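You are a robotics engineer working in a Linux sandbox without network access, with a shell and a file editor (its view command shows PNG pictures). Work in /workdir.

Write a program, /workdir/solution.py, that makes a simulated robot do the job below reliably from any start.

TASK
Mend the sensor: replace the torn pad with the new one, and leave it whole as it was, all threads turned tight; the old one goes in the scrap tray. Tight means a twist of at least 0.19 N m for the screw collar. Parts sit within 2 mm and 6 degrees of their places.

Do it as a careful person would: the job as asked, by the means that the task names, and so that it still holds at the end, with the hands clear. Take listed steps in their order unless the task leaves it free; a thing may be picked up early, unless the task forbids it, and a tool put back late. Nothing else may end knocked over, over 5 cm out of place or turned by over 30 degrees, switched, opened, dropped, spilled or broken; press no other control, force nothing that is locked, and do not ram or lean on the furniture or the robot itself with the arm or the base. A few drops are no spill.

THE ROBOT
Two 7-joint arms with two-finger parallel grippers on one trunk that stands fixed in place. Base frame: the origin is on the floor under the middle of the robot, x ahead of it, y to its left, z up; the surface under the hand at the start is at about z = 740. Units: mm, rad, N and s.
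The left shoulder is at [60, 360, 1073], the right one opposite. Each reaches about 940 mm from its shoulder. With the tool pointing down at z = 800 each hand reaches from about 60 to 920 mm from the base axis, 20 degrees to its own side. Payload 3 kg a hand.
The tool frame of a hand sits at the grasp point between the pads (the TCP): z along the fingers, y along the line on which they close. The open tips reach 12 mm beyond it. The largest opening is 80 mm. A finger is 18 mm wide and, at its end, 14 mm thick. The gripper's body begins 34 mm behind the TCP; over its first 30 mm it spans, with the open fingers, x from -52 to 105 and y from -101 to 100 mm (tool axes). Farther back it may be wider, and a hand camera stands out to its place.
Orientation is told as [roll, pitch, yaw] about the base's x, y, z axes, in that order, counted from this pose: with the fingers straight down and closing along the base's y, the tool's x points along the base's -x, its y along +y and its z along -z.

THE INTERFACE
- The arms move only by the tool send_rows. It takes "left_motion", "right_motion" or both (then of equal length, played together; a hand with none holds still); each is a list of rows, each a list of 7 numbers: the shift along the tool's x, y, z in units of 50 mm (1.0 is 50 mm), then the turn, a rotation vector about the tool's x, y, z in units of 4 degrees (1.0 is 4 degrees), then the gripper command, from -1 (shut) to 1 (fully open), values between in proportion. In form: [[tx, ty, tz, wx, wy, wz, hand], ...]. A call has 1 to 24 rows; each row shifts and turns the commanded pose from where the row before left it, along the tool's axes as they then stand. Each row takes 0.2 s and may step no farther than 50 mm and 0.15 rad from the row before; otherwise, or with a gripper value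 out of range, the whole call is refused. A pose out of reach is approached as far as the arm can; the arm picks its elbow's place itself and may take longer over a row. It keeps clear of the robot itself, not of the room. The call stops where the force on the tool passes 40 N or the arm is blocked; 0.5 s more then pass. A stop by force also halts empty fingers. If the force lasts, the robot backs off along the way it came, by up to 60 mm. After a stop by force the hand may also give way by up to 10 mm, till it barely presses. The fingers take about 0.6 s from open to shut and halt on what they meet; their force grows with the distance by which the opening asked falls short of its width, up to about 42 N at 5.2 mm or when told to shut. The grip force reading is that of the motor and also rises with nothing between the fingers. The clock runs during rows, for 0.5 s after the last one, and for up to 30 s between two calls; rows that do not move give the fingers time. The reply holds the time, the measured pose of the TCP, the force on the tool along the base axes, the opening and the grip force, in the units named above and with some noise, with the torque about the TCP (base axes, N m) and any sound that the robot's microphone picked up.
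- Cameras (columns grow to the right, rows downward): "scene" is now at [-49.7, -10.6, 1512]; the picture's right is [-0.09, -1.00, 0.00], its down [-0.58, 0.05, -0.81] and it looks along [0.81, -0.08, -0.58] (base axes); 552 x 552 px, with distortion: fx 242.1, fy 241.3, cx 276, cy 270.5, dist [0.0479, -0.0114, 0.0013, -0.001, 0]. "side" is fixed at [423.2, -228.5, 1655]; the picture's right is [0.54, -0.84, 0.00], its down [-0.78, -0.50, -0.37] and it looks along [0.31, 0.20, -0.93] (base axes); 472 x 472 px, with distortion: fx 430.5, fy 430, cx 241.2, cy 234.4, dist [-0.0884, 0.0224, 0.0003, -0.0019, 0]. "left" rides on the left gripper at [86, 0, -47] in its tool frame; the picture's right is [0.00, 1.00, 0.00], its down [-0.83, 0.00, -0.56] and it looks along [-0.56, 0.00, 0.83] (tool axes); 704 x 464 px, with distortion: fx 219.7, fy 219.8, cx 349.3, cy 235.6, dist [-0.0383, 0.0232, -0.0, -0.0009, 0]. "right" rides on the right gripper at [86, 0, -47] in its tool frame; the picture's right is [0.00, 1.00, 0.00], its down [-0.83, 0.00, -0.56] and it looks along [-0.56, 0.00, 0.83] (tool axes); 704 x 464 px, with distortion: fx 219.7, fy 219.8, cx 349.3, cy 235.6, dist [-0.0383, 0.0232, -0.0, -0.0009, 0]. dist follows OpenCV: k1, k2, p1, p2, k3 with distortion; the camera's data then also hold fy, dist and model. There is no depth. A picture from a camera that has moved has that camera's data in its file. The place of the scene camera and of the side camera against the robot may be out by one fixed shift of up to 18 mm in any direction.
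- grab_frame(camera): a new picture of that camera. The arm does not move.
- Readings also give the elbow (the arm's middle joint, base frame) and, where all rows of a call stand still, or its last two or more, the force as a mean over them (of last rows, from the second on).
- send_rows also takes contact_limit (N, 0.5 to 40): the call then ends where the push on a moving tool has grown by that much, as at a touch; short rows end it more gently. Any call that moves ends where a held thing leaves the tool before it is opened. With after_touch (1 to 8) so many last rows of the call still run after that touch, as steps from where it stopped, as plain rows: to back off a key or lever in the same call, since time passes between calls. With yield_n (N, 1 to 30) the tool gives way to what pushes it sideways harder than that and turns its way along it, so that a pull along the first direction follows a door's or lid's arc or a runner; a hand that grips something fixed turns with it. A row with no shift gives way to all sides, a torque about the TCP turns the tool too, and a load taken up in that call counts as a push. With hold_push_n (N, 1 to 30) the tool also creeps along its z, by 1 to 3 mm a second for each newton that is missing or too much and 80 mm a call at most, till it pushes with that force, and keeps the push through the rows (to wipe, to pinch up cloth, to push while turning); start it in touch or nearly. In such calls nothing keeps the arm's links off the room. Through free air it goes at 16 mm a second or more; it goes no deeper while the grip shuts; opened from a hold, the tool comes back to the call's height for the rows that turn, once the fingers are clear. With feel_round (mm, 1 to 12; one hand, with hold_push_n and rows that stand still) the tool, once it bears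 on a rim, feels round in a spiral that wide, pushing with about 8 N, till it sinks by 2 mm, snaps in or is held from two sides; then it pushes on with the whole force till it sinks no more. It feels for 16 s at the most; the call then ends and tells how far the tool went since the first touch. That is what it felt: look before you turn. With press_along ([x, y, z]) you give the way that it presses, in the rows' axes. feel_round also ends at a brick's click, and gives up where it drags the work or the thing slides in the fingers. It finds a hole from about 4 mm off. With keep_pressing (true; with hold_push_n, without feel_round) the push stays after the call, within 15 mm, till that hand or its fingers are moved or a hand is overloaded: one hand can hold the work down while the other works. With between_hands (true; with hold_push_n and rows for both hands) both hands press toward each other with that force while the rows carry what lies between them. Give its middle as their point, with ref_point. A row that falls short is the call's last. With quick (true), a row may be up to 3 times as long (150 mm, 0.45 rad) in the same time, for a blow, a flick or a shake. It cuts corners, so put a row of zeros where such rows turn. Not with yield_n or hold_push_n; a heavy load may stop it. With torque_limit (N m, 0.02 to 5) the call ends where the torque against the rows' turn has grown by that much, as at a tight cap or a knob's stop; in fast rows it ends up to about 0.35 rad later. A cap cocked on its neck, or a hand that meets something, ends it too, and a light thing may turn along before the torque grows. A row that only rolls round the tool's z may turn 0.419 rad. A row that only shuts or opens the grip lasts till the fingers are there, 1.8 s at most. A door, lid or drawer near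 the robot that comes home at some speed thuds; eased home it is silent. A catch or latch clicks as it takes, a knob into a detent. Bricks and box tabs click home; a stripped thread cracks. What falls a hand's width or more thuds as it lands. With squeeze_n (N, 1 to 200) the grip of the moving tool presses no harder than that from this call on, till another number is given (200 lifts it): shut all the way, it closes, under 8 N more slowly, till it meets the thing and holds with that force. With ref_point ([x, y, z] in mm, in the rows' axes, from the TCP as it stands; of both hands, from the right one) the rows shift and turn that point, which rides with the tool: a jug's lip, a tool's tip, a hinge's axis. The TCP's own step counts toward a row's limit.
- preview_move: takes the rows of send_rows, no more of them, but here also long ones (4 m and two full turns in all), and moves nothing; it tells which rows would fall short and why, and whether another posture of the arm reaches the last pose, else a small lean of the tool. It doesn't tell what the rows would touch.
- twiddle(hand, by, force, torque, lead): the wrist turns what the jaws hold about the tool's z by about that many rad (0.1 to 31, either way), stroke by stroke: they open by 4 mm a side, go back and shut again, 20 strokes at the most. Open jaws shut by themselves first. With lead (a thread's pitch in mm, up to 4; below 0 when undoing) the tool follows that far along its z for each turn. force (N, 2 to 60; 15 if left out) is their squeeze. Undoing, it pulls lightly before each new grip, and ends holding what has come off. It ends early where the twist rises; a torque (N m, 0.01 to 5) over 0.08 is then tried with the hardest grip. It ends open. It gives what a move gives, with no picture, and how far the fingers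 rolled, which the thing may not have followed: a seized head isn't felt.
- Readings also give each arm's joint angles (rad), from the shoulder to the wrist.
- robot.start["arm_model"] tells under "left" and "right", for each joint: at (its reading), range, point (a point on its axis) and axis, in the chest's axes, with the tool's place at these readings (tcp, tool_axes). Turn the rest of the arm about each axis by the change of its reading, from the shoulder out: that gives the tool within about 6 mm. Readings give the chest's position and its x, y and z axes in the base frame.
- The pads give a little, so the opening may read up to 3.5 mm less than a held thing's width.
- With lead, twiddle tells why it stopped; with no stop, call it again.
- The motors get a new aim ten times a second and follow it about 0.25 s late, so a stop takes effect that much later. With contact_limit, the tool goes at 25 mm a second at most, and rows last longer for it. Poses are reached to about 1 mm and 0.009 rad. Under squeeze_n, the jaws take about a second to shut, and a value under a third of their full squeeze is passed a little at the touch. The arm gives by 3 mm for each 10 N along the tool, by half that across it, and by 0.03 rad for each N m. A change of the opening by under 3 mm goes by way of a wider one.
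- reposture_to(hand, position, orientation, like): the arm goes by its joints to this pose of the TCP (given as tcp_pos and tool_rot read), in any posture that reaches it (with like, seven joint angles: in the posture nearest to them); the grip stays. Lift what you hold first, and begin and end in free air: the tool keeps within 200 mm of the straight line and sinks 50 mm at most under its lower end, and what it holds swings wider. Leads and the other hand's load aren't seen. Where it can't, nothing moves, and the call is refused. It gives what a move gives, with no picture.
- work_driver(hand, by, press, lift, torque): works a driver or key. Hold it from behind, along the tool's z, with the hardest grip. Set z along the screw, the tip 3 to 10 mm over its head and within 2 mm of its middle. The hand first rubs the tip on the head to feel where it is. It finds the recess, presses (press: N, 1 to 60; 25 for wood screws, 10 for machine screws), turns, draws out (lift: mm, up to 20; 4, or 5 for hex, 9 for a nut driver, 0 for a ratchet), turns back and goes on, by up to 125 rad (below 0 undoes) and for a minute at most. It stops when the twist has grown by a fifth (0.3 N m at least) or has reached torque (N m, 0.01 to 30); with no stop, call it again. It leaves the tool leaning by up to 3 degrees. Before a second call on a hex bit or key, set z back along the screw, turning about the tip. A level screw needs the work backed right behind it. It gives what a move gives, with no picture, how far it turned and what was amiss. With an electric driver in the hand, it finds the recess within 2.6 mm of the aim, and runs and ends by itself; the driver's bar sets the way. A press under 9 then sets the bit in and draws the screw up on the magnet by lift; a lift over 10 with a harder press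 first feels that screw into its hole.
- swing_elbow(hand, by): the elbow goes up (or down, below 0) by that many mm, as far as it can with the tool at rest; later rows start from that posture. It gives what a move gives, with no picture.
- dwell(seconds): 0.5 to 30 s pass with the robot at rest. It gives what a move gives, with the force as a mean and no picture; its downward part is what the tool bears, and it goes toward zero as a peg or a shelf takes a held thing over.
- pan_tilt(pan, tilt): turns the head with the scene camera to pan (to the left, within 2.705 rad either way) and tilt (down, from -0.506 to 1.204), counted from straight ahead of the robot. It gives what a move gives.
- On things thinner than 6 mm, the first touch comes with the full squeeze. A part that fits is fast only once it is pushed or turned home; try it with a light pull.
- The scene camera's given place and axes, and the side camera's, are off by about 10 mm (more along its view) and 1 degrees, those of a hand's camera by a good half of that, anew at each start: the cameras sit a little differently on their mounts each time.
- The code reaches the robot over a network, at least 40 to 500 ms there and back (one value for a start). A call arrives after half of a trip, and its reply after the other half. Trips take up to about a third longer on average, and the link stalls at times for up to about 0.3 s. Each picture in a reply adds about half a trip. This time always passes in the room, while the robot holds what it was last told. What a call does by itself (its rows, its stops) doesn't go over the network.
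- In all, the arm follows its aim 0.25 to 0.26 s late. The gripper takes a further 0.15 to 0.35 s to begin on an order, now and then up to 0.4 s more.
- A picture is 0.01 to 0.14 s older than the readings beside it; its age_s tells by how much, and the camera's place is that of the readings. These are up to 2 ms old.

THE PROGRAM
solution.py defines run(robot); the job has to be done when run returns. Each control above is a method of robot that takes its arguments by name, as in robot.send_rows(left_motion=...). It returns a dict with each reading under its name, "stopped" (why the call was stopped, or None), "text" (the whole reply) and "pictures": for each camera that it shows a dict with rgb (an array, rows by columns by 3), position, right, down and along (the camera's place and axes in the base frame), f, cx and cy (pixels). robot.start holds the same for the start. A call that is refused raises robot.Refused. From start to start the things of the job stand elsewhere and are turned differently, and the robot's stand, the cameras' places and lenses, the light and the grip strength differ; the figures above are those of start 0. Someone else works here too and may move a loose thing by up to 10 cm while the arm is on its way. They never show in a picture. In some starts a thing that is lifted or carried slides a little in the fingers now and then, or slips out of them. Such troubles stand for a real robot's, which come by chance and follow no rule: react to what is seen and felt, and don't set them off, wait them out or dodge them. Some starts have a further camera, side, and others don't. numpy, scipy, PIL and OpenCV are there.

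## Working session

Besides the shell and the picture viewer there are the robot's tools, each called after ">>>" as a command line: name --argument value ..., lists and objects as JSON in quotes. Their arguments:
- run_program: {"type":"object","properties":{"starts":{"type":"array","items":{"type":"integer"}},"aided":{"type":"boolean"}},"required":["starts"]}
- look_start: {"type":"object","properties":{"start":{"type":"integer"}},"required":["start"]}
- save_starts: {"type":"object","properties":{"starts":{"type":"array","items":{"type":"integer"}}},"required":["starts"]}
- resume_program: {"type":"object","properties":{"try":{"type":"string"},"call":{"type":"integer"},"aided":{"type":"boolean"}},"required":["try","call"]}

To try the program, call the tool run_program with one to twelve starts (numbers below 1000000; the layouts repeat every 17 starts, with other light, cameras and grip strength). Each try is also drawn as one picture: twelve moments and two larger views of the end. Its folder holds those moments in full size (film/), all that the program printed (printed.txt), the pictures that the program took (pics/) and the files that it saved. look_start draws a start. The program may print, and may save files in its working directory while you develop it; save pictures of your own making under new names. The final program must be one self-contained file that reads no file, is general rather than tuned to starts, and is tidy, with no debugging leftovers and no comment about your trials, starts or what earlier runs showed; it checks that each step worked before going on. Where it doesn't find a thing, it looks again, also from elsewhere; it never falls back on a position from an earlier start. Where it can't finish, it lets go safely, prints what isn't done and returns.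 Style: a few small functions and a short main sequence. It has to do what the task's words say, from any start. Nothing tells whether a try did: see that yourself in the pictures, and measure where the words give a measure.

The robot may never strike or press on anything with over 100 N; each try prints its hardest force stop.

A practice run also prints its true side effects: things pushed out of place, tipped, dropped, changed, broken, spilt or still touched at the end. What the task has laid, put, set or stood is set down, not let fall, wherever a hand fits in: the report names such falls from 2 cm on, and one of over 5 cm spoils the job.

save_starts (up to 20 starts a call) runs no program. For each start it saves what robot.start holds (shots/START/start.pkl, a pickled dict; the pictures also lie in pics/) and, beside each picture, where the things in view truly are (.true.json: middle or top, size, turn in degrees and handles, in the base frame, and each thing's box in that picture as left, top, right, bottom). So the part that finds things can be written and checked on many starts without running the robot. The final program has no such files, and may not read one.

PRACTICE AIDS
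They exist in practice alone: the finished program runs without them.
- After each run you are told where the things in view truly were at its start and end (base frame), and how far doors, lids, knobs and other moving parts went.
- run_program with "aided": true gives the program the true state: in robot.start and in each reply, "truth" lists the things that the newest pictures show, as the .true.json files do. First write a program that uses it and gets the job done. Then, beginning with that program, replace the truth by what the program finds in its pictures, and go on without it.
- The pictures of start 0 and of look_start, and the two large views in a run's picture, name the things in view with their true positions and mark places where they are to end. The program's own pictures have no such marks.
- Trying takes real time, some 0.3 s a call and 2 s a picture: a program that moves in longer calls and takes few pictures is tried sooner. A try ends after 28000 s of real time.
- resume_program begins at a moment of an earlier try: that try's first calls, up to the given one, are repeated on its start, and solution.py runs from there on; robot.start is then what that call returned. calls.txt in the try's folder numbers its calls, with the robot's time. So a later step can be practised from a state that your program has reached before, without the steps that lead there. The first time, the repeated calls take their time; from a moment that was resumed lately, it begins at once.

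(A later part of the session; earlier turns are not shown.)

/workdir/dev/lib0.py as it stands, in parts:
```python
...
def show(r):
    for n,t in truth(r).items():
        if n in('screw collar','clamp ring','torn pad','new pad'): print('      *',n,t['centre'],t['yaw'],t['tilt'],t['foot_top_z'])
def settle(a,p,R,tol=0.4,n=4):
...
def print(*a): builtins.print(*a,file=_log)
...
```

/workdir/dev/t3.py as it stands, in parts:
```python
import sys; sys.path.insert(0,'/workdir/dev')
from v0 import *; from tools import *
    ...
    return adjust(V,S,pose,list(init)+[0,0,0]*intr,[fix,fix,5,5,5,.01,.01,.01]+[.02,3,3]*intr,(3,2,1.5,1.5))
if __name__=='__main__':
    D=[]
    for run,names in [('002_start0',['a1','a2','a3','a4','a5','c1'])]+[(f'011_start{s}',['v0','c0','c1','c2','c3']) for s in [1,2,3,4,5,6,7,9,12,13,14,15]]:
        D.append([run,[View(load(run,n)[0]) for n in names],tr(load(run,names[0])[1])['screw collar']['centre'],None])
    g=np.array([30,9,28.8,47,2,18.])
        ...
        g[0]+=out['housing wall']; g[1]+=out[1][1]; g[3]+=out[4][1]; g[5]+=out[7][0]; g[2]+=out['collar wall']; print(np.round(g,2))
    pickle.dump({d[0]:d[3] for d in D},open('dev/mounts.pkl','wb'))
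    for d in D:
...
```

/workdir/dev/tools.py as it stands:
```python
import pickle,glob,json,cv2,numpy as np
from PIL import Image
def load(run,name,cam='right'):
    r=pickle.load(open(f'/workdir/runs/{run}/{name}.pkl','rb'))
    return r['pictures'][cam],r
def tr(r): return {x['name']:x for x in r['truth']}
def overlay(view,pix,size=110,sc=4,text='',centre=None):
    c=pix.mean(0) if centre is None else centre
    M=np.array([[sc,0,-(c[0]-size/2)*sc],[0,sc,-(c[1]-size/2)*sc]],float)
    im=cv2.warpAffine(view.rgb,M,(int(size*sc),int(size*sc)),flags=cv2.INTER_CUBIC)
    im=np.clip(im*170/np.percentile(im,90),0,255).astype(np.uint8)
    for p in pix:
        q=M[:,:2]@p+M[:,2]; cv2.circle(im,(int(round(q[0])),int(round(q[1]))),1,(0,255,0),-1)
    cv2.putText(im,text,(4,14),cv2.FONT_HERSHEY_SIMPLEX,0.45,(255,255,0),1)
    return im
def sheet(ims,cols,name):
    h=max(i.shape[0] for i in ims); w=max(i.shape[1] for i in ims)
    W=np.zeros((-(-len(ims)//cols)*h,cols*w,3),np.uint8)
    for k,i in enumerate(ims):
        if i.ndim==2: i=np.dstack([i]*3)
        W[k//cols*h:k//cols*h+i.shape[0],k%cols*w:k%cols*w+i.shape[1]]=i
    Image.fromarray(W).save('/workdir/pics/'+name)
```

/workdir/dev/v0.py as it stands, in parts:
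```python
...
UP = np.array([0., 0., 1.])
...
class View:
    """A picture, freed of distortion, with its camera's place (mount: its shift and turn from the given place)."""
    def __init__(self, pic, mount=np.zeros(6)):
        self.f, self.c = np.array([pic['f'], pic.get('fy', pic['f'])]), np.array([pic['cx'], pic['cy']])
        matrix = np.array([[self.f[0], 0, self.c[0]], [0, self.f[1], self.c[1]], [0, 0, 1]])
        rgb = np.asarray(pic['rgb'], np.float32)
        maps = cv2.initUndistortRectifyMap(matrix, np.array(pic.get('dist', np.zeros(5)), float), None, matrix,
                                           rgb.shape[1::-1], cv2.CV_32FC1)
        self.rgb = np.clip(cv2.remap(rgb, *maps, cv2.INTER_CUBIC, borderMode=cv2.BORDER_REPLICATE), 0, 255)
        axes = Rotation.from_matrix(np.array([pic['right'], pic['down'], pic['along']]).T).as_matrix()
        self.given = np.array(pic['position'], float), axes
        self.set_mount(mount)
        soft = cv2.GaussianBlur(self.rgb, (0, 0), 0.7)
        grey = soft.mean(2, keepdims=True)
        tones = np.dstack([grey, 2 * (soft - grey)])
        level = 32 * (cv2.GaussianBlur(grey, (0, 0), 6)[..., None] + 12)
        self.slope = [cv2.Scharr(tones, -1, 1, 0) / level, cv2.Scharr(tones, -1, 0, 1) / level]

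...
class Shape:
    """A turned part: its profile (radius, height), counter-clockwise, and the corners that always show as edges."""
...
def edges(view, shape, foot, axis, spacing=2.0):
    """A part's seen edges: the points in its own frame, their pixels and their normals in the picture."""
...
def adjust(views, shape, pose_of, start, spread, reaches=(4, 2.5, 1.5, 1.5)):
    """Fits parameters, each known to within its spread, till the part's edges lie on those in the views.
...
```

View /workdir/pics/m1.png

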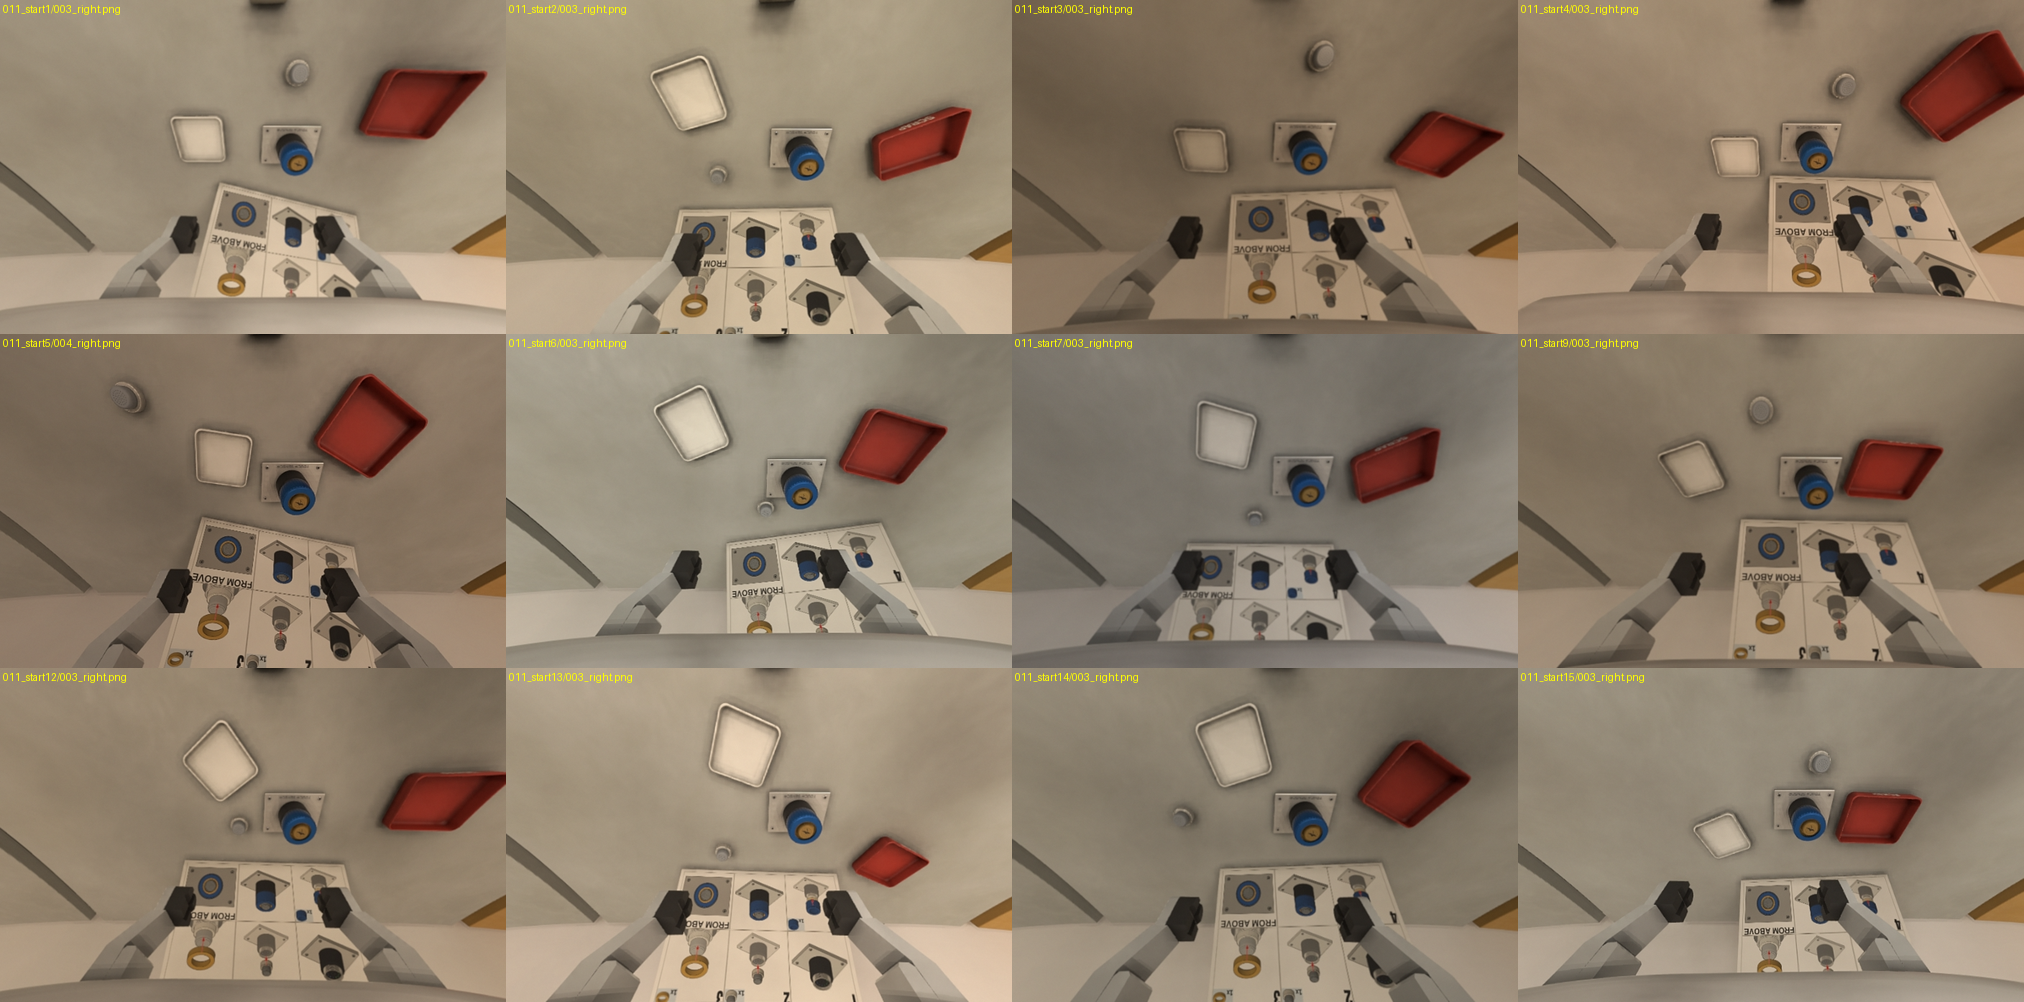

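```bash
cd /workdir && python3 - <<'E'
import sys; sys.path.insert(0,'dev')
from tools import *
p,rep=load('007_start0','s1'); print({k:(v if k not in('pictures','truth') else '...') for k,v in rep.items()}); print({k:v for k,v in p.items() if k!='rgb'})
L=[('007_start0',n) for n in ['s1','s2','s3','s4','r1','r2','s5','s9','s10']]+[('008_start0',n) for n in ['o1','t1','t3','p1','p2','p3','p5']]+[('009_start0',n) for n in ['q0','q1','q2','q3','q4','k0','k1','k3']]
ims=[]
for r,n in L:
    p,rep=load(r,n); im=np.ascontiguousarray(p['rgb'][70:370,200:500]); cv2.putText(im,n+' z%.0f'%(p['position'][2]-47),(4,14),cv2.FONT_HERSHEY_SIMPLEX,0.5,(255,255,0),1); ims.append(im)
sheet(ims,6,'m2.png')
E
```

```text
{'stopped': None, 'text': 'taken', 'taken': '', 'truth': '...', 'pictures': '...'}
{'position': array([ 673.9, -148.9,  898.8]), 'right': array([ 0.0038,  1.    , -0.0017]), 'down': array([ 0.8257, -0.0021,  0.564 ]), 'along': array([ 0.564 , -0.0035, -0.8257]), 'f': 219.7, 'cx': 349.3, 'cy': 235.6, 'fy': 219.8, 'dist': array([-0.0383,  0.0232, -0.    , -0.0009,  0.    ]), 'model': 'radial', 'age_s': 0.035}
```

View /workdir/pics/m2.png

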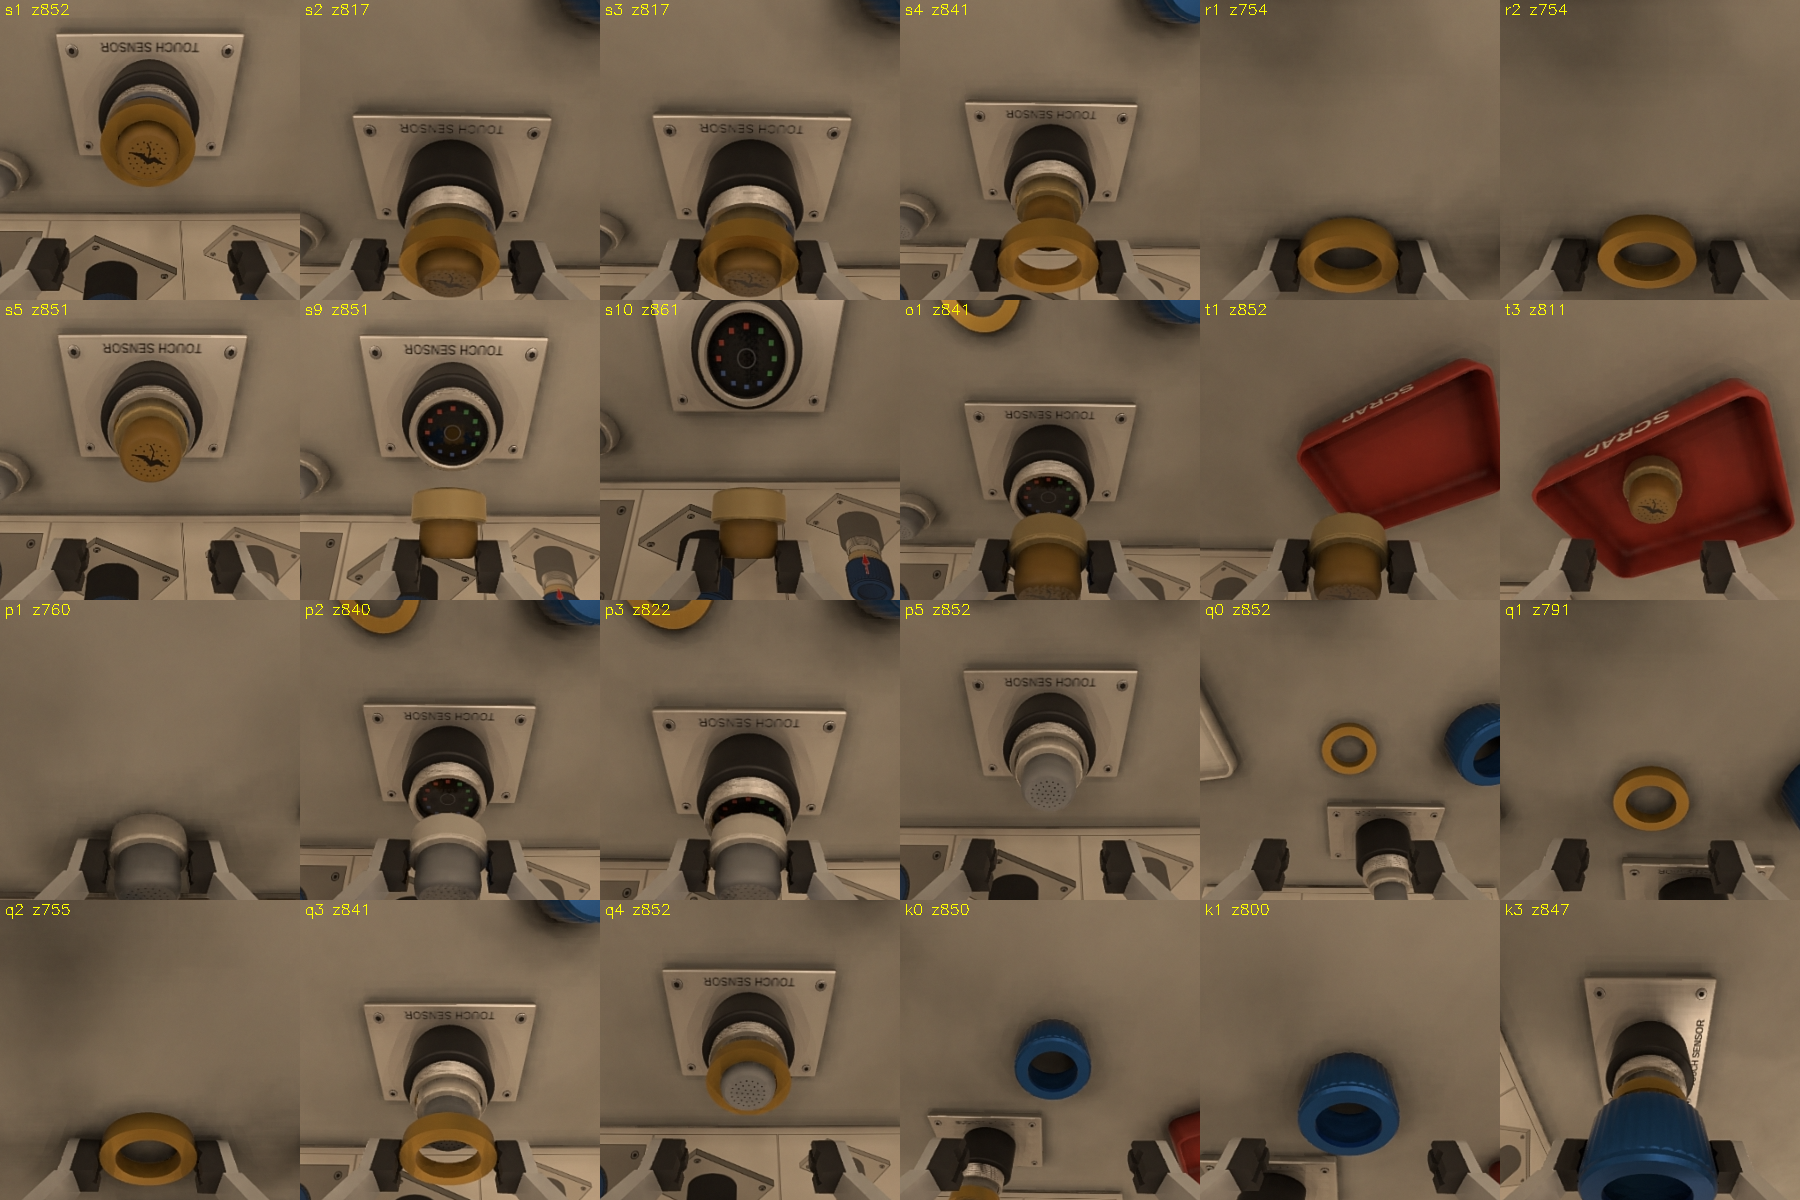

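```bash
cd /workdir && cat > dev/t4.py <<'E'
import sys; sys.path.insert(0,'/workdir/dev')
from v0 import *; from tools import *
M=pickle.load(open('dev/mounts.pkl','rb'))['002_start0']; print(M)
mount=M[2:]
RING=Shape([(15.5,0),(22.5,0),(22.5,9),(15.5,9)],[2,3])
PAD=Shape([(0,0),(19,0),(19,14),(14.5,14),(14.5,27),(13.5,29),(11.5,30),(0,30)],[2,3])
COLLAR=Shape([(23.5,0),(28.6,0),(28.6,31),(26.6,33),(18.2,33),(18.2,29),(23.5,29)],[4])
BARE=Shape([(0,8.7),(29.7,8.7),(29.7,44.5),(28.5,46),(23,46),(23,57),(20,57),(20,52),(0,52)],[1,5,6])
sets={'ring':(RING,'clamp ring',[('007_start0','s4'),('007_start0','r2'),('009_start0','q0'),('009_start0','q1'),('009_start0','q2'),('009_start0','q3')]),
'pad':(PAD,'new pad',[('002_start0','b1'),('002_start0','b2'),('002_start0','b3'),('002_start0','b4'),('008_start0','p1'),('008_start0','p2')]),
'old':(PAD,'torn pad',[('007_start0','s5'),('007_start0','s6'),('007_start0','s9'),('008_start0','o1'),('008_start0','t1'),('008_start0','t3')]),
'collar':(COLLAR,'screw collar',[('009_start0','k0'),('009_start0','k1'),('009_start0','k2'),('009_start0','k3'),('006_start0','up'),('006_start0','up2')]),
'bare':(BARE,None,[('007_start0','s9'),('007_start0','s10'),('007_start0','s11'),('008_start0','o1'),('008_start0','p2'),('007_start0','s8')])}
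if __name__=='__main__':
  for key,(S,name,L) in sets.items():
    ims=[]
    for run,n in L:
        p,rep=load(run,n); v=View(p,mount)
        if name:
            t=tr(rep)[name]; foot=np.array([*t['centre'][:2],t['foot_top_z'][0]],float)
        else: foot=np.array([720,-150,740.])
        f,sc=adjust([v],S,lambda q:(q,UP),foot,[2,2,.5])
        pts,pix,nrm=edges(v,S,f,UP,3)
        size=np.ptp(pix,axis=0).max()*1.25
        ims.append(overlay(v,pix,size,600/size,f'{n} {np.round(f-foot,1)} {sc:.2f}',centre=(pix.min(0)+pix.max(0))/2)[:598,:598])
    sheet(ims,3,f'fit_{key}.png')
E
python3 dev/t4.py
```

```text
[ 7.19999686e+02 -1.50000005e+02  9.24415031e-01 -1.69562581e+00
 -9.22079795e+00 -6.61532027e-04 -7.80867644e-03 -7.17188025e-03]
```

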